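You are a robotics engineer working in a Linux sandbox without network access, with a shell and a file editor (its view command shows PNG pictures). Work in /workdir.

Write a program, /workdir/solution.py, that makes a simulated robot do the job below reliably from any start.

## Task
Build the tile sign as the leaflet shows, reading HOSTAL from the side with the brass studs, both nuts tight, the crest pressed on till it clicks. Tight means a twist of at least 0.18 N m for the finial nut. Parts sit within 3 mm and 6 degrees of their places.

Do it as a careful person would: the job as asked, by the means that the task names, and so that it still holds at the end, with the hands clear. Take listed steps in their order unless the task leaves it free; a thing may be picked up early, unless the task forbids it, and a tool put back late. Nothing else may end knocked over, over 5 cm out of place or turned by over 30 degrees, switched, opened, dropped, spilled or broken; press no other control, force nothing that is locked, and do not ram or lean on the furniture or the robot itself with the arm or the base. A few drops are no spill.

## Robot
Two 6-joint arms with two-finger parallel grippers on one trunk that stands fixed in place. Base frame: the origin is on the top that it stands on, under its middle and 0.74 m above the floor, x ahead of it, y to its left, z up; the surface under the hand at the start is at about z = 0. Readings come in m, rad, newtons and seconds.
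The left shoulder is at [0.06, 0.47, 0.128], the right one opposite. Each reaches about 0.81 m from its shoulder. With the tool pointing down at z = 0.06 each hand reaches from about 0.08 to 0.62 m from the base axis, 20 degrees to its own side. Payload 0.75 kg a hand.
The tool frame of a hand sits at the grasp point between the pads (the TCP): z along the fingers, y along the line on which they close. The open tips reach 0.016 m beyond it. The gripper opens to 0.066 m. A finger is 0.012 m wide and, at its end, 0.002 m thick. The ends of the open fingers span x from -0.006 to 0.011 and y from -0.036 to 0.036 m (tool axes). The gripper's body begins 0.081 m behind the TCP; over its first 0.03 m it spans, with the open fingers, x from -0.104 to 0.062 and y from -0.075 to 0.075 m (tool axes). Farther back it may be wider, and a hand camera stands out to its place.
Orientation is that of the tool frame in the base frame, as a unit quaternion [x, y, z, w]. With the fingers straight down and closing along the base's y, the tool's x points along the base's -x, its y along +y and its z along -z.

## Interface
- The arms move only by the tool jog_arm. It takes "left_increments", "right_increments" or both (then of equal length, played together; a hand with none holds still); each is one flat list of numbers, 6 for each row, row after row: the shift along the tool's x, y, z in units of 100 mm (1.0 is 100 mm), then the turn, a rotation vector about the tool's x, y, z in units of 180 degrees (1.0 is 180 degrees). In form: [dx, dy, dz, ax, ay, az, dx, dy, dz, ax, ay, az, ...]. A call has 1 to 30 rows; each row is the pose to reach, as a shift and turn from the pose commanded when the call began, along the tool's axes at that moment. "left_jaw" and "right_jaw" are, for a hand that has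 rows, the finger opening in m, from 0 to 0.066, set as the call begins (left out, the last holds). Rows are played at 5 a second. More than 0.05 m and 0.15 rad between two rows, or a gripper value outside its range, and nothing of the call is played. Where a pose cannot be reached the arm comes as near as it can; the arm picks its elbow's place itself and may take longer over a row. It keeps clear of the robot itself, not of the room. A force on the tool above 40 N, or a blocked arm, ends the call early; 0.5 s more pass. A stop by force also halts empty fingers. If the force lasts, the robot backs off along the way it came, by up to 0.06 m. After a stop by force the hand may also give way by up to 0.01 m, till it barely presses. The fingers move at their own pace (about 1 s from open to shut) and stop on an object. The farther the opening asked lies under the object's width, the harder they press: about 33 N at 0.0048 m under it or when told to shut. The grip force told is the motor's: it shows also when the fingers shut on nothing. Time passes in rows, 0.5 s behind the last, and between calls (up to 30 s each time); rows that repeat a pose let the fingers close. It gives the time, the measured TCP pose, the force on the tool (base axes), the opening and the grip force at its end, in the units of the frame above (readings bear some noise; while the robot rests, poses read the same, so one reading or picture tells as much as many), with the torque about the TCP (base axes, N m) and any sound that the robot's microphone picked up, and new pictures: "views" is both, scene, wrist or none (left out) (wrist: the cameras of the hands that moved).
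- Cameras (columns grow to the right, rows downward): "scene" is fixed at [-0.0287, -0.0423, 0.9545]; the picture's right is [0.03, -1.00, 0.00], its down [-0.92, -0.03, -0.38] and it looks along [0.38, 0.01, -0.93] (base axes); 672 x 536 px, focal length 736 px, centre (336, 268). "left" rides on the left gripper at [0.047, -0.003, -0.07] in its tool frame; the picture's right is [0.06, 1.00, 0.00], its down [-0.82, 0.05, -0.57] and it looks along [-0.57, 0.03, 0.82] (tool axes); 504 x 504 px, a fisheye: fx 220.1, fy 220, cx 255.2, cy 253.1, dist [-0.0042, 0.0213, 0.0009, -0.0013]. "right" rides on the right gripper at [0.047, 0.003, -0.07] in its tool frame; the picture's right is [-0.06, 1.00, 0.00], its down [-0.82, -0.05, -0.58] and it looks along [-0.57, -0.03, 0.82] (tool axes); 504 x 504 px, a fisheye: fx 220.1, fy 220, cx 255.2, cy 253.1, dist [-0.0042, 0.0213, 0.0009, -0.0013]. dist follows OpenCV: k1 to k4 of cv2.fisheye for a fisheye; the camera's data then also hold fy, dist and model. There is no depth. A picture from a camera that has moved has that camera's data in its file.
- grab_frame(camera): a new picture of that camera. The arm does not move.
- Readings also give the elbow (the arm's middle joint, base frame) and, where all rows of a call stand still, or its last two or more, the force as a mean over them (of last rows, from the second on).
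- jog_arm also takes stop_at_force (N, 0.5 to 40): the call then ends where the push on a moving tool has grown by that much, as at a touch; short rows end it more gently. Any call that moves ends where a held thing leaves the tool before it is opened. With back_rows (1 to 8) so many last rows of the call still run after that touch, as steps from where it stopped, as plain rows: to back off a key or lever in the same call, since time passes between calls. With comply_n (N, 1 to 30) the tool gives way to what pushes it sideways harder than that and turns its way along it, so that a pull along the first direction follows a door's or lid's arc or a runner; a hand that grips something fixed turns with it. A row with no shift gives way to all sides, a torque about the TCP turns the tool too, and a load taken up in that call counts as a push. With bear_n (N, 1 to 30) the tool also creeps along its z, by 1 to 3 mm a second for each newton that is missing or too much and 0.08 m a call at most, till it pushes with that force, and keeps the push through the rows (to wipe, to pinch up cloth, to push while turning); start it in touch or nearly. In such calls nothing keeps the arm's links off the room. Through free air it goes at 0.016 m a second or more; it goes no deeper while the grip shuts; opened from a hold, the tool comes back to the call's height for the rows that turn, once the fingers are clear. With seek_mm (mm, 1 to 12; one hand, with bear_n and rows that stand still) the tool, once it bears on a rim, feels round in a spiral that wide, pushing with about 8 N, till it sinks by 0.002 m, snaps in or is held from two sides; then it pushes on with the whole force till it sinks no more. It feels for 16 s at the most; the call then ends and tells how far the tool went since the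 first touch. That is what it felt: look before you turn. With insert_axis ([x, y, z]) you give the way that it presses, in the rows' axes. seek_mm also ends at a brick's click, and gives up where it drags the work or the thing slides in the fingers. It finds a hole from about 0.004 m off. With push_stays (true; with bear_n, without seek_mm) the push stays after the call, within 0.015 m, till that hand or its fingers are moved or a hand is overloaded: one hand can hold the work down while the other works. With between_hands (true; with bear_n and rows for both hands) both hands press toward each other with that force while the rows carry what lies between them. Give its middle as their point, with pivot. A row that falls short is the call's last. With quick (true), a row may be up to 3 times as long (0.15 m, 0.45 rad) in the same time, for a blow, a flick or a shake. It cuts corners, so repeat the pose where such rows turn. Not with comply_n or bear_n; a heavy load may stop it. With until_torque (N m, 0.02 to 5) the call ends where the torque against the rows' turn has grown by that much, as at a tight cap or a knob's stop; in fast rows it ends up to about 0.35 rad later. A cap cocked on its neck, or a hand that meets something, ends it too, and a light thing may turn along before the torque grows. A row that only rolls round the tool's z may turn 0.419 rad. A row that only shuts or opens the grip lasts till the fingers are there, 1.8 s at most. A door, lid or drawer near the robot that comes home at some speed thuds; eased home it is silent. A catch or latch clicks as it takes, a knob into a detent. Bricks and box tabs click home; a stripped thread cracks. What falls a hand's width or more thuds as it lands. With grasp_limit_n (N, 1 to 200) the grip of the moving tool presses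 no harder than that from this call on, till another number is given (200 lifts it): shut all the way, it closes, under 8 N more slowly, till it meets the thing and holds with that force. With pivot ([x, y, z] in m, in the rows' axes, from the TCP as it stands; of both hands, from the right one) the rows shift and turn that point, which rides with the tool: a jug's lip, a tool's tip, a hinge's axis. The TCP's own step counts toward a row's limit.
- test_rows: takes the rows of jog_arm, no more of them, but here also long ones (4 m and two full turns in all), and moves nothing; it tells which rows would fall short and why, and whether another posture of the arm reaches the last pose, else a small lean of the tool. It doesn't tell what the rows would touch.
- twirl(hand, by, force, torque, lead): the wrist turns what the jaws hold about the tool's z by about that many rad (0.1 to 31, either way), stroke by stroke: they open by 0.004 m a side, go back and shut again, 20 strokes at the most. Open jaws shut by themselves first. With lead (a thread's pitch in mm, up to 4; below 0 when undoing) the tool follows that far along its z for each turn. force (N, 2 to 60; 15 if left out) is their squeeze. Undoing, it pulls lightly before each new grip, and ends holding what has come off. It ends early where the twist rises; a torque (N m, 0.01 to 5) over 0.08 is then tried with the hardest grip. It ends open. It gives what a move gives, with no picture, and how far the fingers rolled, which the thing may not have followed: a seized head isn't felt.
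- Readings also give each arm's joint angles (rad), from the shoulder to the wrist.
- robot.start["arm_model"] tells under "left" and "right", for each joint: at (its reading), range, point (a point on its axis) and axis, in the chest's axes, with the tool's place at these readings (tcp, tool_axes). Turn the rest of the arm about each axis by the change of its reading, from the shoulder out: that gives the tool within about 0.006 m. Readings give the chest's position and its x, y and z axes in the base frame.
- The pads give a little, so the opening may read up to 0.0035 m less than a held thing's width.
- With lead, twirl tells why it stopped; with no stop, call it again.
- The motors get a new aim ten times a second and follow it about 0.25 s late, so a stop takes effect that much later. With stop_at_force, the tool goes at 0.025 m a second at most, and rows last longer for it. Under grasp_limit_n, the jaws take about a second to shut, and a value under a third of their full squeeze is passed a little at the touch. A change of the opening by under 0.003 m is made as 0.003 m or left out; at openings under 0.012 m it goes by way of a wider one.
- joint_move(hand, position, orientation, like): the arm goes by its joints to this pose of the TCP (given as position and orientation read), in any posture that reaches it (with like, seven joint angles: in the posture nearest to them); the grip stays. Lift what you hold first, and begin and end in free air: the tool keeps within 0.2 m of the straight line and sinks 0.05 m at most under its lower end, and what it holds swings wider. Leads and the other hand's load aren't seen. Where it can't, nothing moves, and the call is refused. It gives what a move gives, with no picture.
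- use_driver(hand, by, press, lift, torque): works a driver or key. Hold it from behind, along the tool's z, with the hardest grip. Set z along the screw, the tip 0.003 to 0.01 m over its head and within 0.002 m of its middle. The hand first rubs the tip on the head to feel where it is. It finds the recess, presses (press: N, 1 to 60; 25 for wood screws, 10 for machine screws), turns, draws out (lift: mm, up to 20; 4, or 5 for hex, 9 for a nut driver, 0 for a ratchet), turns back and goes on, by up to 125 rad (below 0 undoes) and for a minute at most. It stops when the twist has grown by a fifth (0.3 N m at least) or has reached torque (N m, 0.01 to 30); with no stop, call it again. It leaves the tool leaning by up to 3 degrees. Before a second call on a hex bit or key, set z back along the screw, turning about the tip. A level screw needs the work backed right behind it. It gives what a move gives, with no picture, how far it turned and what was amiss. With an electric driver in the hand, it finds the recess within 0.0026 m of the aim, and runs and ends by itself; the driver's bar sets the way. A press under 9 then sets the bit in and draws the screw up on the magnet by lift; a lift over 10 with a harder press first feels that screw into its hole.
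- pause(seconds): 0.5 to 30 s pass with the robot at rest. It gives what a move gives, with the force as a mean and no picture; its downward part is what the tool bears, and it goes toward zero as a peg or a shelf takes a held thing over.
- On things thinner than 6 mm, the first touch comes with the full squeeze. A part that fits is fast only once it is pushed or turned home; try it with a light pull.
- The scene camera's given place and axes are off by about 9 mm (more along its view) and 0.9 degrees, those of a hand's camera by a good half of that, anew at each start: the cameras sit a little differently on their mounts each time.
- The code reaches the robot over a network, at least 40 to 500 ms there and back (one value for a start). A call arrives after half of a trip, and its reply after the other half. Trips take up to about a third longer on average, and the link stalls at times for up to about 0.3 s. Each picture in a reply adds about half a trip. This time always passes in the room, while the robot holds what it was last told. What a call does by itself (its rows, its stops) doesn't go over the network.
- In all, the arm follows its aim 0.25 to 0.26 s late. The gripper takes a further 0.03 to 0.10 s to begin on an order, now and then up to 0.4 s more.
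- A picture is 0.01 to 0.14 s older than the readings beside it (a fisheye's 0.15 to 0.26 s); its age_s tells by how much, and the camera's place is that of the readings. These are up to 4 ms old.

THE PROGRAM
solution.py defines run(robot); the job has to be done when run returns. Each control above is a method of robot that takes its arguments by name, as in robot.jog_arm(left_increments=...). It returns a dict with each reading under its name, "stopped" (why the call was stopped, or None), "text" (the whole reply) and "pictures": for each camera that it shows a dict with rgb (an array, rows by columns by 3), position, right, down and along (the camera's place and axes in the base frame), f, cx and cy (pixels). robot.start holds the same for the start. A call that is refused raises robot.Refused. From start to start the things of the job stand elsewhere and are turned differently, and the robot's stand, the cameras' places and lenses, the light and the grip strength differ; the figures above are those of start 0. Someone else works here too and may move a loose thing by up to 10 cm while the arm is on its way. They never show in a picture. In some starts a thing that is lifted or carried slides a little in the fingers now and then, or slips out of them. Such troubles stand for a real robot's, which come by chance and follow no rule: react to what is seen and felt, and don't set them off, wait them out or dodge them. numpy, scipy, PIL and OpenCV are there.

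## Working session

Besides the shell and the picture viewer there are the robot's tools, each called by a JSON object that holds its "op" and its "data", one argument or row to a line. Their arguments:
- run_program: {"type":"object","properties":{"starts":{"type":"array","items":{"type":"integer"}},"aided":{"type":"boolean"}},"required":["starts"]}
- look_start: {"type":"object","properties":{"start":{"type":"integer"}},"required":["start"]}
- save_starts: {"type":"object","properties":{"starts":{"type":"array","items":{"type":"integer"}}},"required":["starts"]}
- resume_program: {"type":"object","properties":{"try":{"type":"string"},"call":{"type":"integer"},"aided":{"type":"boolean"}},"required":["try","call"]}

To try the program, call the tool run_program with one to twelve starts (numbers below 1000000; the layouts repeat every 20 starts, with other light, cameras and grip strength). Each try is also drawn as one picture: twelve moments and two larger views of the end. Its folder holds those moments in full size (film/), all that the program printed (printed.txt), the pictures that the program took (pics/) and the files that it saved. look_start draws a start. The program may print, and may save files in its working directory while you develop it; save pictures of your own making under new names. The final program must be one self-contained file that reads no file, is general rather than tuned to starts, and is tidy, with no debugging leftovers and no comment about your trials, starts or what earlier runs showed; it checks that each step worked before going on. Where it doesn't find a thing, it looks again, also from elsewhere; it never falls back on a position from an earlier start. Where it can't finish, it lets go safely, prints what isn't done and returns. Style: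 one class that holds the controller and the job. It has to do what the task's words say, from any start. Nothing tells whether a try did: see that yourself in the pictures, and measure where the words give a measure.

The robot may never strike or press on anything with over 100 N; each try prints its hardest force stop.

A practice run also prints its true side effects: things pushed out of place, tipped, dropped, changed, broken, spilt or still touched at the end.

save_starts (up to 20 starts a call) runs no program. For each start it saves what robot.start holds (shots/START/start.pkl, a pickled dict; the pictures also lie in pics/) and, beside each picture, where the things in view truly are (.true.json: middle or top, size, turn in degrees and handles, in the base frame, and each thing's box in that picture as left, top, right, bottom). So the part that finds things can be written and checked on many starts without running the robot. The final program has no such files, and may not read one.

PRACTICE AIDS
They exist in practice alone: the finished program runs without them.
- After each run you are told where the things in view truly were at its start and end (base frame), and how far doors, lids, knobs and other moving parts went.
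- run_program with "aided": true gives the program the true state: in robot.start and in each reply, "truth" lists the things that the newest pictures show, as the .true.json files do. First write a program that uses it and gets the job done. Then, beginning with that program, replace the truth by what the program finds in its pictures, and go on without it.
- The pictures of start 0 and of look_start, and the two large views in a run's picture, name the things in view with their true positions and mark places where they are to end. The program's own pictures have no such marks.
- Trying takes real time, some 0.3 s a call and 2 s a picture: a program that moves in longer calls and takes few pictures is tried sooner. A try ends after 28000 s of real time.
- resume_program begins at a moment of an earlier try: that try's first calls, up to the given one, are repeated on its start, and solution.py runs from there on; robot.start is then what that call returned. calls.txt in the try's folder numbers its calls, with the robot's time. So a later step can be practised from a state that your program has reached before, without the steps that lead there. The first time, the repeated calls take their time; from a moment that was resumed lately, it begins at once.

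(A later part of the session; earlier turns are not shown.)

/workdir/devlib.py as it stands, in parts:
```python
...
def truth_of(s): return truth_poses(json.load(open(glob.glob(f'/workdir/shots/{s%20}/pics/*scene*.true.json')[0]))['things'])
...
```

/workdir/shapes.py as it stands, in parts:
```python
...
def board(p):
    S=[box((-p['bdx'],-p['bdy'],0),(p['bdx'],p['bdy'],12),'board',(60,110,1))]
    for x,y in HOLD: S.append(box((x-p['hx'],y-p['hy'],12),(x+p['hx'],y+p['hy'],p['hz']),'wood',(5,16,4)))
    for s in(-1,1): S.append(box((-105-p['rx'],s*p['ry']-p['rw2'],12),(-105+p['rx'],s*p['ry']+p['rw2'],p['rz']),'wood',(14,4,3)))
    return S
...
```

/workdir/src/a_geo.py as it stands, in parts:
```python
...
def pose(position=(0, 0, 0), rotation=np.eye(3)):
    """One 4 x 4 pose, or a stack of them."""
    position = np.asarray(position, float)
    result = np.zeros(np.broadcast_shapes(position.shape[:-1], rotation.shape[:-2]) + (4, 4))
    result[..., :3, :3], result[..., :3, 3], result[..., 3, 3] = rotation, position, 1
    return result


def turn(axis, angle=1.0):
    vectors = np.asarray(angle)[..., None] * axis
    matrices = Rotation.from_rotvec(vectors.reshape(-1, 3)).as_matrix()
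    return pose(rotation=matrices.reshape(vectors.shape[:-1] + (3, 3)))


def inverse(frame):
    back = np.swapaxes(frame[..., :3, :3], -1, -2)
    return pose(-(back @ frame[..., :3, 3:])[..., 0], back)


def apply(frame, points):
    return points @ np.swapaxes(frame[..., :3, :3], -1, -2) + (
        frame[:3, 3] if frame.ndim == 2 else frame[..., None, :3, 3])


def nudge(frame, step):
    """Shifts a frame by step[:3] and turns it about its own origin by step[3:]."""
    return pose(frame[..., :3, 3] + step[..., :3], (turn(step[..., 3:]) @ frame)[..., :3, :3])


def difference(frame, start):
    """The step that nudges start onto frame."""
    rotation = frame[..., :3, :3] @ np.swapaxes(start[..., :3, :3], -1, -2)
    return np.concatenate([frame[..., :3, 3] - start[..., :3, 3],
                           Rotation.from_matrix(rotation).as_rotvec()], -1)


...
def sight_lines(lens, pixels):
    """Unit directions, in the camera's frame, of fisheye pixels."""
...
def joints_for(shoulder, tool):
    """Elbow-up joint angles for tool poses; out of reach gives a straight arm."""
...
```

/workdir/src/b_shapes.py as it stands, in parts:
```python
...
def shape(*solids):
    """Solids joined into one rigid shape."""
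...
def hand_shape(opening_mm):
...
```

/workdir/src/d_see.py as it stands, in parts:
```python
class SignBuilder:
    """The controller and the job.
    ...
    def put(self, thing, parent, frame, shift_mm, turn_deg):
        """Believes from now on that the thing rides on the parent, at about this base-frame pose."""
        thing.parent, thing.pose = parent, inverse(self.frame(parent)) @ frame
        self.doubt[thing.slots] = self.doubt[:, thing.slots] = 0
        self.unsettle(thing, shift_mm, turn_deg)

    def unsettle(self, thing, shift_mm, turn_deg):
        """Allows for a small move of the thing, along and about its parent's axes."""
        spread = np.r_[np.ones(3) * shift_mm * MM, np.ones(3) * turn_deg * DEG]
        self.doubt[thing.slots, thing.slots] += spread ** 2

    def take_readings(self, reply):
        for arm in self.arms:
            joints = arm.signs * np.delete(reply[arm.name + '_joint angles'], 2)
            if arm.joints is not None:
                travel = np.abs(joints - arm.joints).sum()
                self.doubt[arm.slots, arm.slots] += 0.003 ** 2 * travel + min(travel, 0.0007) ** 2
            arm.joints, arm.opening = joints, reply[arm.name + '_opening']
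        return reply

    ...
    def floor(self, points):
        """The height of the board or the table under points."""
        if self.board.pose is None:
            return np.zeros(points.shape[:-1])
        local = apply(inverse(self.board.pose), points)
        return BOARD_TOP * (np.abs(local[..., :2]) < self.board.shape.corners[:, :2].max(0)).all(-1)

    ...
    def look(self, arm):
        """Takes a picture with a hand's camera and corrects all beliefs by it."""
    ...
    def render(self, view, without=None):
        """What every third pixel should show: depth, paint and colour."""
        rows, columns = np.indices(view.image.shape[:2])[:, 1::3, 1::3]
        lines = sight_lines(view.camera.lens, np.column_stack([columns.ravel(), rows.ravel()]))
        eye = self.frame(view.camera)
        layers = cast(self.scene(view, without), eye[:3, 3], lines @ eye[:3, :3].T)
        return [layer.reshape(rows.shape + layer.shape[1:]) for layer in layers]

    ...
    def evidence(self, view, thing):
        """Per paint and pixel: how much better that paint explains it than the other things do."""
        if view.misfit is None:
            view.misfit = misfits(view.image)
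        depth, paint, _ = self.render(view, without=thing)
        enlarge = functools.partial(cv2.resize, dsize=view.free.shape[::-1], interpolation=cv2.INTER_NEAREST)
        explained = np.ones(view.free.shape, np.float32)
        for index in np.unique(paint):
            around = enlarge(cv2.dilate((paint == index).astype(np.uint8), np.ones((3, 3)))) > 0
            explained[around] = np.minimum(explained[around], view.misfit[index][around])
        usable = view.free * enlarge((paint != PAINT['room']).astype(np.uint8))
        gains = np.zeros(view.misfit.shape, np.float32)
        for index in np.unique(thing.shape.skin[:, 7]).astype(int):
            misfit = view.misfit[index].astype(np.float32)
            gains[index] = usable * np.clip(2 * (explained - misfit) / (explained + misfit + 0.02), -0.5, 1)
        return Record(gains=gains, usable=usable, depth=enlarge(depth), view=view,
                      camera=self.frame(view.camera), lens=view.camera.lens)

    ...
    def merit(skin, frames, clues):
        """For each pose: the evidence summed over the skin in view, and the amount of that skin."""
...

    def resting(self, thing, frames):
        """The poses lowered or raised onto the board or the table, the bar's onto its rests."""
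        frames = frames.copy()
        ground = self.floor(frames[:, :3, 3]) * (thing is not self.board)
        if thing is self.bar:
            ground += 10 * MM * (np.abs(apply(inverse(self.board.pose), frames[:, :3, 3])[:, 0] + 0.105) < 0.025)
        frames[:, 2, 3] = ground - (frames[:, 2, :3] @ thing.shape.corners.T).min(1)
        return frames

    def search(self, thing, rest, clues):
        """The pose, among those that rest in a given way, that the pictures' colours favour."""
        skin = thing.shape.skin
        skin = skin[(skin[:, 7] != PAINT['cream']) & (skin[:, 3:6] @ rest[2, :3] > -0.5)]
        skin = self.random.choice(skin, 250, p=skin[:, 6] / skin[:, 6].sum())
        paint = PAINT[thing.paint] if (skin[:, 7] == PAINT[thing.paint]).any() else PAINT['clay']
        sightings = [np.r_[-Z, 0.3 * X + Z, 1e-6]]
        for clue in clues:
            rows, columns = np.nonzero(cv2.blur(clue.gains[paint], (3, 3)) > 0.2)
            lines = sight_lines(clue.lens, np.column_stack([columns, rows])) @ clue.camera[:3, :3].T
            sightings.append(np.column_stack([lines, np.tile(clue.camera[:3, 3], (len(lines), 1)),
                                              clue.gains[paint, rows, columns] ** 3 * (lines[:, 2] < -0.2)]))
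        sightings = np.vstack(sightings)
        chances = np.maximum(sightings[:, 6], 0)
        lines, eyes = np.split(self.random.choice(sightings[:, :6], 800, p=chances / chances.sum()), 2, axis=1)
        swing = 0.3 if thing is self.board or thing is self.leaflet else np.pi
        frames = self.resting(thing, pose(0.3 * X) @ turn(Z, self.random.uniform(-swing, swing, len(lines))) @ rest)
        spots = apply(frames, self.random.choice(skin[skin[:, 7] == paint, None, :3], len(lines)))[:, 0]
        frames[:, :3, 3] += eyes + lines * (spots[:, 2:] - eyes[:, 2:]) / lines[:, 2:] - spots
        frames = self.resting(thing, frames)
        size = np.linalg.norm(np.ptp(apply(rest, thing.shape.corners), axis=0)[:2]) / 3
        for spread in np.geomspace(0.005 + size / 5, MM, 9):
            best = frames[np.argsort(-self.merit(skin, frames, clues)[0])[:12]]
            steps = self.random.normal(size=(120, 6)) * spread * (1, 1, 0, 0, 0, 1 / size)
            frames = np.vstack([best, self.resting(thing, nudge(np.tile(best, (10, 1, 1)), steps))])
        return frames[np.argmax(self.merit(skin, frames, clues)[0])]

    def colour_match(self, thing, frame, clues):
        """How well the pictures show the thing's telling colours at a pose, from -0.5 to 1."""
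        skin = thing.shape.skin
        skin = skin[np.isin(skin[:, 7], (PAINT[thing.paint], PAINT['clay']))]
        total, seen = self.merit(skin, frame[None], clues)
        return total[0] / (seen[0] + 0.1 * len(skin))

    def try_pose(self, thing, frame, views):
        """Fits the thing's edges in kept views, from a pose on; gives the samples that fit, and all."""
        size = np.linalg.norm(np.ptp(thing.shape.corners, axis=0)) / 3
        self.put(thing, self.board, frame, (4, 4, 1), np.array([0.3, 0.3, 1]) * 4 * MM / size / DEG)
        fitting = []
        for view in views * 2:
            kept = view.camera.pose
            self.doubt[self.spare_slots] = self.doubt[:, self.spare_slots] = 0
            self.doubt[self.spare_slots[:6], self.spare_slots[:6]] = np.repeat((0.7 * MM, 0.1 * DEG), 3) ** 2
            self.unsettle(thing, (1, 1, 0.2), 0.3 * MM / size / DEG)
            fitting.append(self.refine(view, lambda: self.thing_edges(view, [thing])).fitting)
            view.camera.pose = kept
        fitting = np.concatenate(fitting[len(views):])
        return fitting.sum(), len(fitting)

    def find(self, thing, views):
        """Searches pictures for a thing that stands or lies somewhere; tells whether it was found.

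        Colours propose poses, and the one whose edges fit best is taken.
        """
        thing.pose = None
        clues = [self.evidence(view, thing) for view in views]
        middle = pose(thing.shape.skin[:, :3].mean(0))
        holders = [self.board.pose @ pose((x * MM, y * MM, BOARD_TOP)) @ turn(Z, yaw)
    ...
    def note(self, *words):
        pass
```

```bash
cd /workdir; cat devlib.py t10.py t12.py; cat solution.py
```

```text
import pickle,sys,time,json,glob,os
def truth_poses(things):
    out={}; nuts=['first nut','second nut']
    col=dict(blue='H',yellow='O',green='S',orange='T',red='A',purple='L')
    for t in things:
        n=t['name']; c=np.array(t['centre']); R=turn(Z,(t['yaw']+90)*DEG); z0=t['foot_top_z'][0]
        if 'leaflet' in n: out['leaflet']=pose((c[0],c[1],0))@R
        elif 'board' in n: out['board']=pose((c[0],c[1],0))@R
        elif 'stand' in n: out['stand']=pose((c[0],c[1],.012))@R
        elif 'bar' in n: out['bar']=pose((c[0],c[1],z0))@R
        elif 'tile' in n: out[col[n.split()[0]]]=pose((c[0],c[1],z0))@R
        elif 'nut' in n:
            k=nuts.pop(0)
            if t['tilt']<10: out[k]=pose((c[0],c[1],z0))
            else: out[k]=pose(c)@turn(Z,(t['yaw']-90)*DEG)@turn(Y,116*DEG)@pose((0,0,-.013))
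        elif 'crest' in n: out['crest']=pose(c)@turn(Z,(t['yaw']-90)*DEG)@turn(Y,t['tilt']*DEG)@pose((0,0,.0075))
    return out
def truth_of(s): return truth_poses(json.load(open(glob.glob(f'/workdir/shots/{s%20}/pics/*scene*.true.json')[0]))['things'])
def draw(view,E,s=2):
    im=cv2.resize(view.image[:,:,::-1].clip(0,255).astype(np.uint8),None,fx=s,fy=s,interpolation=cv2.INTER_CUBIC)
    for u,f in zip(E.pixels,E.fitting): cv2.circle(im,tuple(((u+.5)*s*16-8).astype(int)),14,(0,255,0) if f else (0,0,255),-1,cv2.LINE_AA,4)
    return im
np.set_printoptions(suppress=True,precision=3,linewidth=170)
exec(''.join(open(f'src/{f}.py').read() for f in('a_geo','b_shapes','d_see'))+open('devlib.py').read())
class Fake:
    def grab_frame(self,camera): return self.r
class Dev(SignBuilder):
    def judge(self,E): self.E=E; SignBuilder.judge(E)
    def note(self,*w):
        if len(sys.argv)==2: print('     ',*w)
for s in map(int,sys.argv[1:]):
    L=pickle.load(open(f'runs/009_start{s}/log.pkl','rb')); rb=Fake(); rb.start=L[0][2]
    b=Dev(rb); T=truth_of(s); t=time.time()
    def see(i):
        k,h,r=L[i]; rb.r=r; b.take_readings(r); return b.look(b.arms[h=='right'])
    see(1);see(2); F=b.search(b.board,pose(),[b.evidence(v,b.board) for v in b.views]); print(difference(F,T['board']))
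    b.put(b.board,None,F,(30,30,.3),(.1,.1,5)); b.views=[]
    print(s,[(see(i),int(b.board.support*100))[1] for i in range(1,11)],difference(b.board.pose,T['board'])[:3])
    for th in b.things[1:]:
        ok=b.find(th,b.views)
        if ok:
            F=T['board']@th.pose
            d=min((difference(F,T[n]) for n in T if n[-3:]==th.name[-3:]),key=lambda d:np.linalg.norm(d[:3]))
            print(th.name,(d[:3]*1000).round().astype(int),(d[3:]/DEG).round().astype(int),end='; ')
        else: print(th.name,'NO',end='; ')
    print(round(time.time()-t))
    ims=[]
    for i in range(1,11):
        v=see(i); ims.append(draw(v,b.E)[:600])
    cv2.imwrite('v/a.jpg',np.vstack([np.hstack([ims[0],ims[3]]),np.hstack([ims[4],ims[9]])]))
    out=[]
    for th in (b.nuts[1],b.crest,b.tiles[0],b.tiles[1],b.tiles[3],b.bar):
        dup=Record(**vars(th)); b.things.append(dup); ok=b.find(dup,b.views); b.things.pop()
        if ok: out.append(th.name)
    print('  false:',out)
exec(''.join(open(f'src/{f}.py').read() for f in('a_geo','b_shapes','d_see'))+open('devlib.py').read())
class Fake:
    def grab_frame(self,camera): return self.r
s=4
L=pickle.load(open(f'runs/009_start{s}/log.pkl','rb')); rb=Fake(); rb.start=L[0][2]
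b=SignBuilder(rb); T=truth_of(s)
def see(i):
    k,h,r=L[i]; rb.r=r; b.take_readings(r); return b.look(b.arms[h=='right'])
see(1);see(2); 
for k in range(4): b.board.pose=None; b.find(b.board,b.views); print(b.board.merit,difference(b.board.pose,T['board']))
G=[]
for v in b.views:
    g=b.evidence(v,b.board).gains[PAINT['board']]; G.append(np.dstack([(-g).clip(0,1),g.clip(0,1),g.clip(0,1)])*255)
    G+= [v.image[:,:,::-1],cv2.resize(b.render(v,b.known())[2][:,:,::-1].astype(np.float32),(504,504),interpolation=0)]
cv2.imwrite('v/b.jpg',np.vstack([np.hstack([g[:330] for g in G[:3]]),np.hstack([g[:330] for g in G[3:]])]).astype(np.uint8))
import numpy as np, pickle, os
from scipy.spatial.transform import Rotation as Rot
def run(robot):
    log=[('start',None,robot.start)]
    def go(h,x,y,z,t,shot=True):
        s=1 if h=='left' else -1
        R=Rot.from_euler('y',180-t,degrees=True)
        r=robot.joint_move(hand=h,position=[x,s*y,z],orientation=R.as_quat().tolist())
        r=robot.pause(seconds=.5)
        if shot:
            r['pictures']=robot.grab_frame(camera=h)['pictures']; log.append(('look',h,r))
    go('left',.22,.33,.24,0); go('right',.22,.33,.24,0)
    for h in('left','right'):
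        go(h,.22,.11,.22,0); go(h,.30,.11,.20,35); go(h,.42,.25,.21,10); go(h,.24,.30,.19,40); go(h,.22,.36,.25,0,False)
    pickle.dump(log,open('log.pkl','wb'))
    print(os.getcwd(), os.path.exists('/workdir/NOTES.md'), os.cpu_count())
```

View /workdir/start0/pics/000_scene.png

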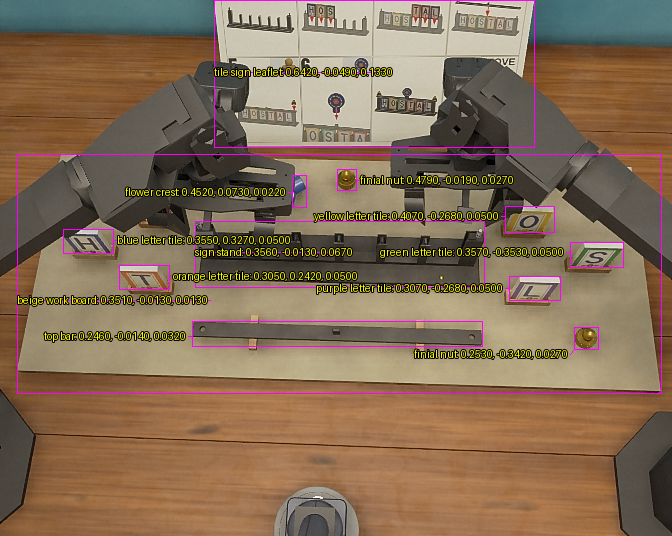

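```bash
cd /workdir; cat > t12.py <<'E'
exec(''.join(open(f'src/{f}.py').read() for f in('a_geo','b_shapes','d_see'))+open('devlib.py').read())
class Fake:
    def grab_frame(self,camera): return self.r
s=int(sys.argv[1])
L=pickle.load(open(f'runs/009_start{s}/log.pkl','rb')); rb=Fake(); rb.start=L[0][2]
b=SignBuilder(rb); T=truth_of(s)
def see(i):
    k,h,r=L[i]; rb.r=r; b.take_readings(r); return b.look(b.arms[h=='right'])
see(1);see(2); 
G=[]
C=[b.evidence(v,b.board) for v in b.views]
for k in range(3): print(difference(b.search(b.board,pose(),C),T['board']))
for v,c in zip(b.views,C):
    g=c.gains[PAINT['board']]; G.append(np.dstack([(-g).clip(0,1),g.clip(0,1),g.clip(0,1)])*255)
    b.board.pose=T['board']
    G+= [v.image[:,:,::-1],cv2.resize(b.render(v)[2][:,:,::-1].astype(np.float32),(504,504),interpolation=0)]
cv2.imwrite('v/b.jpg',np.vstack([np.hstack([g[:400] for g in G[:3]]),np.hstack([g[:400] for g in G[3:]])]).astype(np.uint8))
E
python t12.py 4
```

```text
[-0.05   0.016  0.     0.     0.     0.189]
[-0.026  0.05   0.     0.     0.     0.109]
[-0.052  0.03   0.     0.     0.     0.204]
```

View /workdir/v/b.jpg

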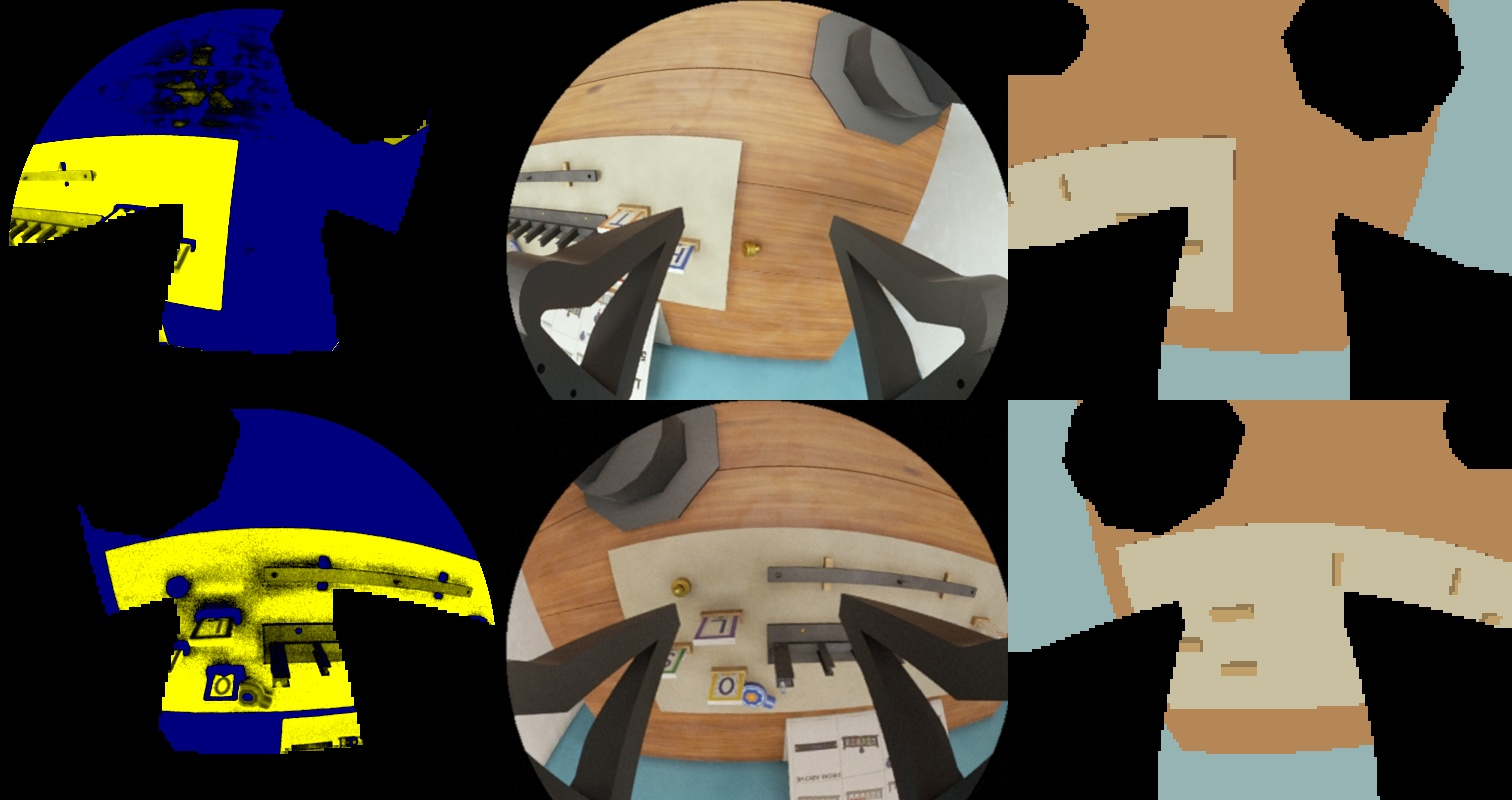

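```bash
cd /workdir; python - <<'E'
s=open('src/d_see.py').read()
s=s.replace('''    def resting(self, thing, frames):''','''    def place_board(self):
        """Believes the board to lie where its outline takes in most of the board-coloured pixels."""
        self.board.pose, spots, gains = None, [], []
        for view in self.views:
            clue = self.evidence(view, self.board)
            rows, columns = 5 * np.argwhere(clue.usable[::5, ::5]).T
            lines = sight_lines(clue.lens, np.column_stack([columns, rows])) @ clue.camera[:3, :3].T
            spots.append(clue.camera[:3, 3] + lines * (BOARD_TOP - clue.camera[2, 3]) / lines[:, 2:])
            gains.append(clue.gains[PAINT['board'], rows, columns])
        spots, gains, half = np.vstack(spots), np.concatenate(gains), self.board.shape.corners[:, :2].max(0)
        best = pose(0.35 * X)
        for spread in np.geomspace(0.1, 0.005, 6):
            frames = np.r_[[best], nudge(best, self.random.normal(size=(150, 6)) * spread * (0.5, 1, 0, 0, 0, 0.7))]
            best = frames[np.argmax((np.abs(apply(inverse(frames), spots)[..., :2]) < half).all(-1) @ gains)]
        self.put(self.board, None, best, (30, 30, 0.3), (0.1, 0.1, 5))

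    def resting(self, thing, frames):''')
s=s.replace("ground = self.floor(frames[:, :3, 3]) * (thing is not self.board)","ground = self.floor(frames[:, :3, 3])")
s=s.replace("swing = 0.3 if thing is self.board or thing is self.leaflet else np.pi","swing = 0.3 if thing is self.leaflet else np.pi")
open('src/d_see.py','w').write(s)
s=open('t10.py').read()
s=s.replace("""F=b.search(b.board,pose(),[b.evidence(v,b.board) for v in b.views]); print(difference(F,T['board']))
    b.put(b.board,None,F,(30,30,.3),(.1,.1,5)); b.views=[]""","""b.place_board(); print(difference(b.board.pose,T['board']),round(time.time()-t,1)); b.views=[]""")
open('t10.py','w').write(s)
E
python t10.py 4 6 11 13 15 19
```

```text
[0.    0.004 0.    0.    0.    0.022] 0.6
4 [83, 79, 74, 77, 65, 82, 83, 65, 67, 63] [ 0.004 -0.001  0.   ]
leaflet [  4 -21   0] [0 2 1]; stand [0 0 1] [0 0 0]; bar [-1  0  0] [0 1 0]; H [-2 -1 -1] [-1  0  0]; O [2 1 0] [ 0  0 -1]; S [ 58 -84  13] [-85  -5   9]; T [98 -2 -1] [0 0 0]; A [-338  413   -8] [-128    2 -127]; L [ 1 -1 -1] [0 0 1]; crest [ 3  1 -1] [0 0 0]; first nut [ 3 -1  0] [  -1   -3 -134]; second nut [ 7 -9  0] [ 3 -2 68]; 20
  false: ['T']
[ 0.002 -0.017  0.     0.     0.     0.006] 0.6
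6 [77, 83, 83, 62, 73, 68, 75, 68, 72, 74] [0.005 0.003 0.   ]
leaflet [  1 -27   0] [0 3 0]; stand [1 1 1] [   0    0 -180]; bar [-1  1  1] [0 1 0]; H [1 0 0] [ 0 -1  0]; O [-1  0 -1] [0 0 0]; S [-1  0 -1] [0 0 0]; T [ 1  1 -1] [0 0 1]; A [1 0 0] [ 0 -1  0]; L [-1  0 -2] [0 0 0]; crest [0 0 1] [ 0 -1  0]; first nut [0 0 0] [-2 -2 38]; second nut [2 1 0] [   1    0 -176]; 18
  false: []
[-0.    -0.003  0.     0.     0.    -0.035] 0.6
11 [79, 77, 77, 62, 74, 68, 74, 66, 78, 66] [-0.001  0.001  0.   ]
leaflet [-21  -8  -4] [ 0  1 -4]; stand [-1  0  1] [0 0 0]; bar [-1  0  0] [0 0 0]; H [-1  0  0] [ 0 -1  0]; O [ 0  0 -1] [0 0 0]; S [ 0 -1 -1] [0 0 0]; T [ 0  1 -1] [ 1 -1  0]; A [ 0  0 -1] [ 0 -1  0]; L [ 0  1 -1] [0 0 0]; crest [ 0 -1 -1] [0 1 0]; first nut [-1  0  0] [  1  -2 124]; second nut [0 0 1] [   2   -4 -180]; 16
  false: ['T']
[-0.007  0.001  0.     0.     0.     0.   ] 0.5
13 [75, 82, 77, 60, 74, 67, 78, 65, 64, 76] [ 0.003 -0.    -0.   ]
leaflet [-10  -5  -3] [ 1  2 -5]; stand [0 0 1] [0 0 0]; bar NO; H [3 0 0] [0 0 0]; O [-1 -1  0] [0 0 1]; S [-2 -1 -1] [-1  0  0]; T [ 1  0 -1] [0 0 0]; A [ 2 -1  0] [0 0 0]; L [-1  0 -1] [0 0 0]; crest [ 1 -2 -1] [ 0  1 -1]; first nut [ 3 -1  0] [ -1  -3 143]; second nut [25 -5 -1] [  -3    5 -164]; 13
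  false: []
[0.014 0.003 0.    0.    0.    0.018] 0.5
15 [77, 79, 75, 49, 70, 64, 73, 58, 81, 70] [0.001 0.001 0.   ]
leaflet [-2 -3  1] [  4   0 179]; stand [0 0 1] [0 0 0]; bar [-1  0  1] [  1   0 180]; H [-1  0  0] [0 0 0]; O [ 1 -1 -1] [0 0 1]; S [0 0 0] [0 0 0]; T [ 1  0 -1] [ 1 -1  0]; A [ 1  0 -1] [0 0 0]; L [0 0 0] [0 0 0]; crest [ 0 -2 -6] [157  85   9]; first nut [1 0 1] [-1 -1 77]; second nut [0 0 1] [ -1  -1 114]; 16
  false: ['second nut']
[-0.01   0.014  0.     0.     0.    -0.026] 0.5
19 [83, 83, 81, 72, 63, 82, 72, 71, 67, 75] [-0.001 -0.     0.   ]
leaflet [  1 -23   4] [1 1 0]; stand [0 0 1] [0 0 0]; bar [-1  0  0] [  -1    0 -180]; H [ 0  1 -1] [0 0 0]; O [-1  0  0] [0 0 0]; S [0 0 0] [0 0 0]; T [ 1  0 -1] [0 0 0]; A [ 2 -1 -1] [ 0 -1  0]; L [ 0 -1  0] [0 0 1]; crest [ 0 -1  0] [0 0 0]; first nut [0 0 0] [-1  0 98]; second nut [0 0 0] [ -1  -2 161]; 16
  false: []
```

```bash
cd /workdir; python t10.py 4 | cut -c1-150 | grep -v -e nut -e leaflet
```

```text
[0.    0.004 0.    0.    0.    0.022] 0.8
4 [83, 79, 74, 77, 65, 82, 83, 65, 67, 63] [ 0.004 -0.001  0.   ]
      stand [ 0.366 -0.136  0.012] [0. 0. 1.] 2314 2527 0.73
stand [0 0 1] [0 0 0];       bar [ 0.256 -0.136  0.022] [0. 0. 1.] 798 807 0.7
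      bar [ 0.256 -0.149  0.022] [0. 0. 1.] 620 832 0.63
bar [-1  0  0] [0 1 0];       H [0.376 0.209 0.012] [-0.001  0.     1.   ] 236 286 0.46
H [-2 -1 -1] [-1  0  0];       O [ 0.41  -0.387  0.012] [-0.001  0.     1.   ] 208 242 0.47
O [2 1 0] [ 0  0 -1];       S [0.113 0.583 0.004] [1. 0. 0.] 13 14 0.05
      S [ 0.456 -0.547  0.012] [0. 0. 1.] 17 171 0.02
      S [ 0.447 -0.521  0.037] [0. 1. 0.] 21 140 0.09
      S [ 0.419 -0.557  0.025] [ 0. -1.  0.] 57 139 0.42
S [ 58 -84  13] [-85  -5   9];       T [0.324 0.126 0.012] [-0.001  0.     1.   ] 243 280 0.62
      T [0.424 0.123 0.012] [-0.001  0.     1.   ] 322 346 0.35
T [98 -2 -1] [0 0 0];       A [0.119 0.555 0.004] [-1.  0.  0.] 0 0 0.15
      A [0.136 0.482 0.004] [-1.  0.  0.] 0 0 0.15
      A [0.09  0.537 0.004] [1. 0. 0.] 12 18 0.24
      A [ 0.58  -0.295  0.   ] [0. 0. 1.] 8 134 0.11
      A [ 0.519 -0.32   0.037] [0. 1. 0.] 8 164 0.0
      A [ 0.611 -0.268  0.025] [ 0. -1.  0.] 4 84 0.22
A [-338  413   -8] [-128    2 -127];       L [ 0.31  -0.384  0.012] [-0.001  0.     1.   ] 172 208 0.44
L [ 1 -1 -1] [0 0 1];       crest [ 0.461 -0.353  0.021] [-0.993  0.    -0.122] 250 289 0.77
      crest [ 0.468 -0.343  0.021] [-0.993  0.    -0.122] 80 286 0.34
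      crest [ 0.465 -0.354  0.021] [ 0.993  0.    -0.122] 216 260 0.66
      crest [ 0.468 -0.342  0.021] [ 0.993  0.    -0.122] 75 271 0.54
      H [ 0.63  -0.289  0.004] [1. 0. 0.] 0 19 -0.3
      H [ 0.599 -0.009  0.   ] [0. 0. 1.] 0 0 0.12
      H [ 0.563 -0.289  0.025] [ 0. -1.  0.] 8 59 0.05
      O [ 0.609 -0.25   0.004] [1. 0. 0.] 4 35 0.1
      O [ 0.57  -0.314  0.004] [1. 0. 0.] 6 40 0.13
      O [ 0.563 -0.31   0.   ] [0. 0. 1.] 60 234 0.12
      O [ 0.535 -0.321  0.025] [0. 1. 0.] 5 134 -0.04
      O [ 0.591 -0.268  0.025] [ 0. -1.  0.] 11 188 -0.24
      T [0.323 0.126 0.012] [-0.002 -0.     1.   ] 243 279 0.59
      bar [0.728 0.127 0.   ] [0. 0. 1.] 25 223 0.42
      bar [0.741 0.128 0.   ] [0. 0. 1.] 27 249 0.39
  false: ['T']
```

View /workdir/v/a.jpg

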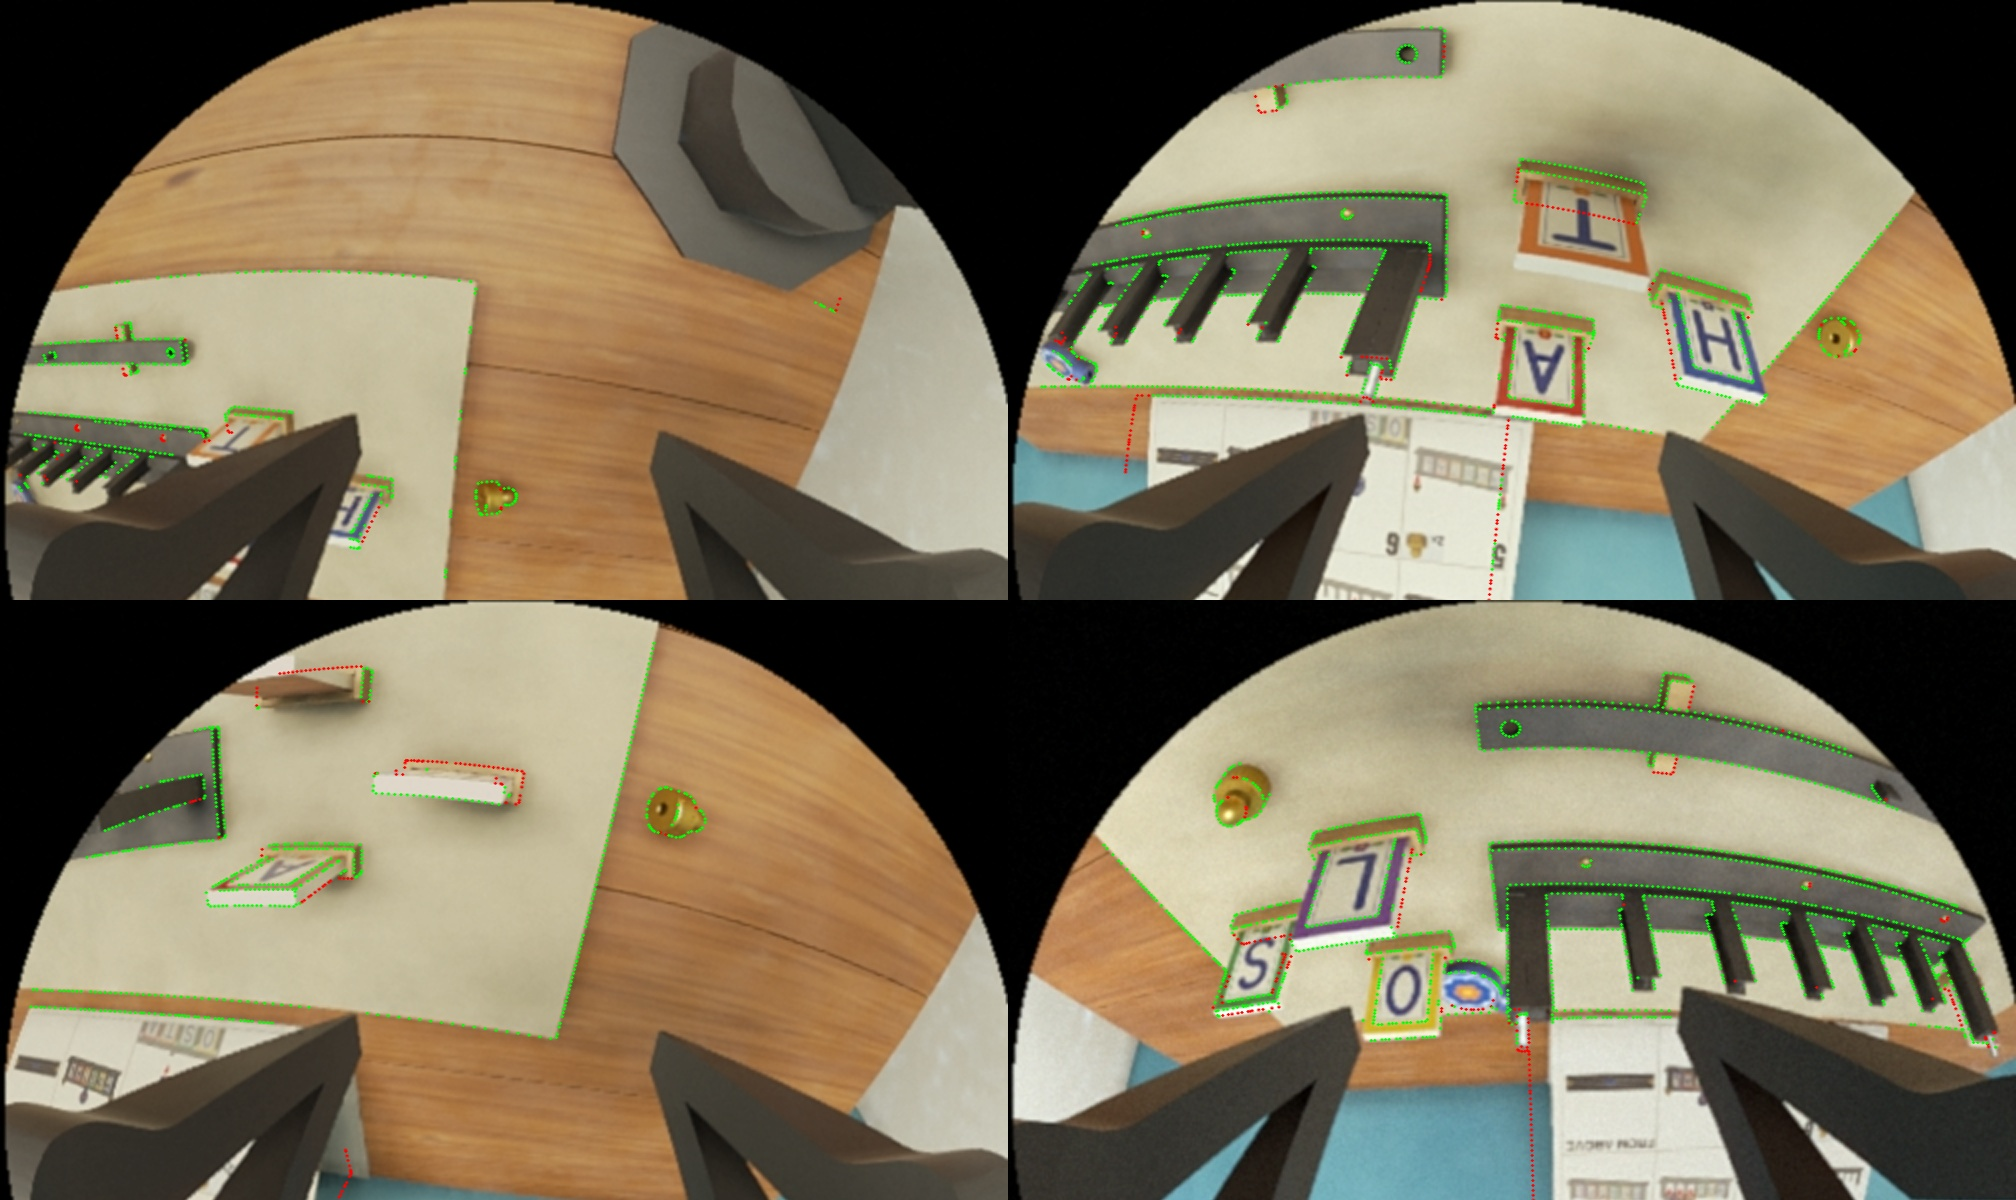

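```bash
cd /workdir; python - <<'E'
s=open('src/d_see.py').read()
s=s.replace('''        explained = np.ones(view.free.shape, np.float32)
''','''        rivals = [PAINT[letter] for letter in WORD if thing.name in WORD and letter != thing.name]
        explained = view.misfit[rivals].min(0, initial=1).astype(np.float32) + 0.02
''')
a=s.index("    def find(self, thing, views):"); b=s.index("    def note(self")
s=s[:a]+'''    def proposals(self, thing, clues):
        """Groups of poses that the colours suggest: a tile's likeliest holder first, then anywhere."""
        if thing.name in WORD:
            holders = [self.board.pose @ pose((x * MM, y * MM, BOARD_TOP)) @ turn(Z, yaw)
                       for x, y in HOLDERS for yaw in (0, np.pi)]
            yield [max(holders, key=lambda frame: self.colour_match(thing, frame, clues))]
        frames = []
        for rest in thing.rests:
            frame = self.search(thing, rest, clues)
            centre = pose(apply(frame, thing.shape.skin[:, :3].mean(0)))
            twins = 8 if thing in self.nuts and rest[2, 2] < 0 else 2
            frames += list(centre @ turn(Z, np.arange(twins) * 2 * np.pi / twins) @ inverse(centre) @ frame)
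        yield frames

    def find(self, thing, views):
        """Searches pictures for a thing that stands or lies somewhere; tells whether it was found.

        Colours propose poses, and the one whose edges fit best is taken.
        """
        thing.pose, results = None, []
        clues = [self.evidence(view, thing) for view in views]
        for frames in self.proposals(thing, clues):
            for frame in frames:
                if self.colour_match(thing, frame, clues) > 0.05:
                    shown = [self.merit(thing.shape.skin, frame[None], [clue])[1][0] for clue in clues]
                    fitting, samples = self.try_pose(thing, frame, [views[k] for k in np.argsort(shown)[::-1][:4]])
                    match = self.colour_match(thing, self.frame(thing), clues)
                    if match > 0.15 and fitting > 0.4 * samples + 12:
                        results.append(((fitting - 0.3 * samples) * match ** 0.5, self.frame(thing)))
                    self.note(thing.name, self.frame(thing)[:3, 3], self.frame(thing)[2, :3], fitting, samples, round(match, 2))
            thing.pose = None
            if results:
                self.put(thing, self.board, max(results, key=lambda result: result[0])[1], 0, 0)
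                self.loosen(thing, 2)
                return True
        return False

'''+s[b:]
s=s.replace('''        size = np.linalg.norm(np.ptp(thing.shape.corners, axis=0)) / 3
        self.put(thing, self.board, frame, (4, 4, 1), np.array([0.3, 0.3, 1]) * 4 * MM / size / DEG)
''','''        self.put(thing, self.board, frame, 0, 0)
        self.loosen(thing, 4)
''')
s=s.replace("            self.unsettle(thing, (1, 1, 0.2), 0.3 * MM / size / DEG)\n","            self.loosen(thing, 0.8)\n")
s=s.replace('''    def take_readings(self''','''    def loosen(self, thing, shift_mm):
        """Allows for a resting thing's slide by that much, and for a matching turn."""
        size = np.linalg.norm(np.ptp(thing.shape.corners, axis=0)) / 3
        self.unsettle(thing, shift_mm * np.array([1, 1, 0.3]), shift_mm * MM / size / DEG * np.array([0.3, 0.3, 1]))

    def take_readings(self''')
open('src/d_see.py','w').write(s)
E
python t10.py 4 6 11 13 15 19; python - <<'E'
import pickle
L=pickle.load(open('/workdir/runs/009_start4/log.pkl','rb'))
r=L[3][2]
print({k:v for k,v in r.items() if k not in('pictures','text')})
print({k:v for k,v in r['pictures']['left'].items() if k!='rgb'})
E
```

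```text
[0.    0.004 0.    0.    0.    0.022] 2.1
4 [83, 79, 74, 77, 65, 82, 83, 65, 67, 63] [ 0.004 -0.001  0.   ]
leaflet [  2 -21   2] [0 0 1]; stand [0 0 1] [0 0 0]; bar [-1  0  0] [0 1 0]; H [-2 -1 -1] [0 0 0]; O [2 1 0] [ 0  0 -1]; S [ 2 -1 -1] [ 0  0 -1]; T [-2  0 -1] [0 0 0]; A [-2  1 -1] [0 0 0]; L [ 1 -1 -1] [0 0 1]; crest [ 3  1 -1] [0 0 0]; first nut [ 3 -1  0] [  -1   -3 -151]; second nut [ 8 -9  0] [ 1 -6 70]; 19
{'stopped': None, 'clock': 8.7, 'left_position': [0.2191, 0.1137, 0.2128], 'left_orientation': [0.002, 1.0, 0.01, -0.005], 'left_wrist_force': [-1.8, 2.3, -1.0], 'left_mean force': [-0.67, 3.15, -1.48], 'left_wrist_torque': [0.06, 0.02, -0.04], 'left_opening': 0.0661, 'left_grip_force': 0.0, 'left_joint angles': [1.15, 0.12, 0.0, 1.471, 0.002, 1.574, 1.145], 'left_elbow': [0.0991, 0.383, 0.419], 'right_position': [0.2214, -0.3307, 0.237], 'right_orientation': [0.0, 1.0, -0.003, -0.005], 'right_wrist_force': [2.2, 0.8, 0.4], 'right_mean force': [1.4, 0.92, 0.76], 'right_wrist_torque': [0.02, -0.02, 0.06], 'right_opening': 0.0661, 'right_grip_force': 0.1, 'right_joint angles': [0.712, -0.473, 0.0, 1.997, 0.002, 1.632, 0.71], 'right_elbow': [-0.0031, -0.5248, 0.422], 'chest position': [-0.0001, 0.0001, 0.128], 'chest axes': [[1.0, 0.0, 0.0], [0.0, 1.0, 0.0], [0.0, 0.0, 1.0]]}
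{'position': array([0.1724, 0.1098, 0.2833]), 'right': array([-0.0555,  0.9982,  0.0226]), 'down': array([0.8227, 0.0329, 0.5675]), 'along': array([ 0.5657,  0.05  , -0.8231]), 'f': 220.1, 'cx': 255.2, 'cy': 253.1, 'fy': 220.0, 'dist': array([-0.0042,  0.0213,  0.0009, -0.0013]), 'model': 'fisheye', 'age_s': 0.254}Traceback (most recent call last):
  File "/workdir/t10.py", line 29, in <module>
    dup=Record(**vars(th)); b.things.append(dup); ok=b.find(dup,b.views); b.things.pop()
                                                     ~~~~~~^^^^^^^^^^^^^
  File "<string>", line 801, in find
  File "<string>", line 790, in proposals
ValueError: The truth value of an array with more than one element is ambiguous. Use a.any() or a.all()
```

```bash
cd /workdir; sed -i "s/twins = 8 if thing in self.nuts and/twins = 8 if thing.paint == 'brass' and/" src/d_see.py; cat > t13.py <<'E'
exec(''.join(open(f'src/{f}.py').read() for f in('a_geo','b_shapes','d_see'))+open('devlib.py').read())
class Fake: pass
for s in (4,6):
    L=pickle.load(open(f'runs/009_start{s}/log.pkl','rb')); rb=Fake(); rb.start=L[0][2]
    b=SignBuilder(rb)
    for k,h,r in L[1:]:
        b.take_readings(r); a=b.arms[h=='right']; F=b.frame(a); p=r['pictures'][h]
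        cam=pose(p['position'],np.column_stack([p[k] for k in('right','down','along')]))
        print(h,(F[:3,3]-r[h+'_position'])*1000,np.abs(joints_for(a.shoulder,F)-a.joints).max().round(6),difference(cam,b.frame(a.camera))*1000)
print(b.arms[0].shoulder,b.arms[1].shoulder,[len(t.shape.points) for t in b.things],len(hand_shape(30).points),len(b.robot_body.points))
E
python t13.py;  python t10.py 6 11 13 15 19
```

```text
left [ 0.174  0.155 -0.05 ] 0.0 [-0.469 -0.104 -0.409 -0.729  1.212 -1.582]
right [0.26  0.335 0.044] 0.0 [ 0.094 -0.297 -0.157 -1.407 -0.549  0.926]
left [ 0.05  -0.421  0.054] 0.0 [-0.178 -0.04  -0.31   1.36   0.854  0.369]
left [ 0.322  0.063 -0.857] 0.0 [-0.362 -0.308  0.047 -0.228  1.445 -1.28 ]
left [ 0.043 -0.079  0.182] 0.0 [-0.187 -0.211 -0.653  1.325  1.794 -0.594]
left [ 0.069 -0.378  0.199] 0.0 [-0.127 -0.163 -0.643 -1.025  2.524  0.486]
right [-0.055  0.184 -0.05 ] 0.0 [ 0.29  -0.221 -0.024 -1.196 -0.224  0.438]
right [-0.33   1.017  0.119] 0.0 [ 0.675 -0.86  -0.264 -3.497 -0.542 -2.098]
right [-0.034  0.774  0.277] 0.0 [ 0.561 -0.459 -0.396 -3.047 -0.065  0.596]
right [-0.059  0.435  0.438] 0.0 [ 0.266 -0.285 -0.457 -1.605  0.745 -1.332]
left [ 0.363 -0.501  0.387] 0.0 [-0.206  0.104 -0.255 -1.273  0.489  0.514]
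right [0.02  0.313 0.152] 0.0 [ 0.179  0.211 -0.904 -0.955  0.816  0.883]
left [ 0.253  0.121 -0.022] 0.0 [ 0.    -0.395  0.314 -1.165 -0.514 -1.307]
left [ 0.545 -0.429  0.739] 0.0 [-0.444  0.26  -0.398  2.279  1.61  -0.35 ]
left [ 0.216 -0.433 -0.275] 0.0 [-0.014  0.24   0.479  0.357 -0.336  0.001]
left [ 0.281 -0.934  0.537] 0.0 [-0.17   0.33  -0.354  1.557  0.601  1.326]
right [0.03  0.261 0.175] 0.0 [ 0.255  0.278 -0.754 -0.157  0.294  2.726]
right [ 0.141  0.207 -0.143] 0.0 [ 0.4    0.316 -0.208  0.993  1.552  2.577]
right [-0.097  0.235 -0.556] 0.0 [ 0.339  0.335 -0.18   1.019 -0.877  0.267]
right [0.198 0.109 0.434] 0.0 [ 0.411  0.244 -0.692 -1.038  1.75   1.71 ]
[0.06  0.47  0.128] [ 0.06  -0.47   0.128] [1034, 1168, 4906, 1164, 639, 639, 639, 639, 639, 639, 1584, 732, 732] 3744 5162
[ 0.002 -0.017  0.     0.     0.     0.006] 0.7
6 [77, 83, 83, 62, 73, 68, 75, 68, 72, 74] [0.005 0.003 0.   ]
leaflet [  1 -27   0] [0 3 0]; stand [1 1 1] [0 0 0]; bar [0 1 1] [0 1 0]; H [1 0 0] [ 0 -1  0]; O [-1  0 -1] [0 0 0]; S [-1  0 -1] [0 0 0]; T [ 1  1 -1] [0 0 1]; A [1 0 0] [ 0 -1  0]; L [-1  0 -1] [0 0 0]; crest [0 0 1] [ 0 -1 -1]; first nut [0 0 0] [   1   -3 -113]; second nut [2 1 0] [ 0  0 22]; 18
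  false: []
[-0.    -0.003  0.     0.     0.    -0.035] 0.6
11 [79, 77, 77, 62, 74, 68, 74, 66, 78, 66] [-0.001  0.001  0.   ]
leaflet [-22  -8  -5] [ 0  1 -4]; stand [-1  0  1] [0 0 0]; bar [-1  0  0] [0 0 0]; H [-1  0  0] [ 0 -1 -1]; O [ 0  0 -1] [0 0 0]; S [ 0 -1 -1] [0 0 0]; T [ 0  1 -1] [ 0 -1  0]; A [ 0  0 -1] [ 0 -1  0]; L [ 0  1 -1] [0 0 0]; crest [ 0 -1 -1] [0 1 0]; first nut [-1  0  0] [   2    3 -176]; second nut [0 0 1] [ -3  -2 -15]; 17
  false: []
[-0.007  0.001  0.     0.     0.     0.   ] 0.6
13 [75, 82, 77, 60, 74, 67, 78, 65, 64, 76] [ 0.003 -0.    -0.   ]
leaflet NO; stand [0 0 1] [0 0 0]; bar NO; H [3 0 0] [ 0 -1  0]; O [-1 -1  0] [0 0 2]; S [-2 -1 -1] [0 0 0]; T [1 0 0] [0 0 0]; A [ 2 -1  0] [0 0 0]; L [-1  0 -1] [0 0 0]; crest [ 0 -2 -1] [0 1 0]; first nut [ 4 -1  0] [ -2  -4 135]; second nut [25 -4 -1] [  -4   -1 -167]; 15
  false: []
[0.014 0.003 0.    0.    0.    0.018] 0.6
15 [77, 79, 75, 49, 70, 64, 73, 58, 81, 70] [0.001 0.001 0.   ]
leaflet [ 1 -1  2] [0 3 0]; stand [0 0 1] [0 0 0]; bar [-1  0  1] [  1   0 180]; H [-1  0  0] [0 0 0]; O [ 1  0 -1] [0 0 1]; S [0 0 0] [0 0 0]; T [ 1  0 -1] [ 0 -1  0]; A [ 0  0 -1] [0 0 0]; L [0 0 0] [0 0 0]; crest [ 0 -2 -6] [-157  -84   -7]; first nut [1 0 1] [-1 -2 46]; second nut [0 0 1] [  1  -1 -78]; 16
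  false: []
[-0.01   0.014  0.     0.     0.    -0.026] 0.6
19 [83, 83, 81, 72, 63, 82, 72, 71, 67, 75] [-0.001 -0.     0.   ]
leaflet [  0 -20   3] [  -2    3 -178]; stand [0 0 1] [ 0  0 -1]; bar [-1  0  1] [  1   0 180]; H [ 1  1 -1] [0 0 0]; O [0 0 0] [0 0 0]; S [0 0 0] [ 0 -1  0]; T [ 1  0 -1] [0 0 0]; A [ 2 -1 -1] [ 0 -1  0]; L [0 0 0] [0 0 1]; crest [ 0 -1  0] [0 0 0]; first nut [ 0 -1  0] [  0  -1 -84]; second nut [0 0 0] [  1  -1 -36]; 17
  false: []
```

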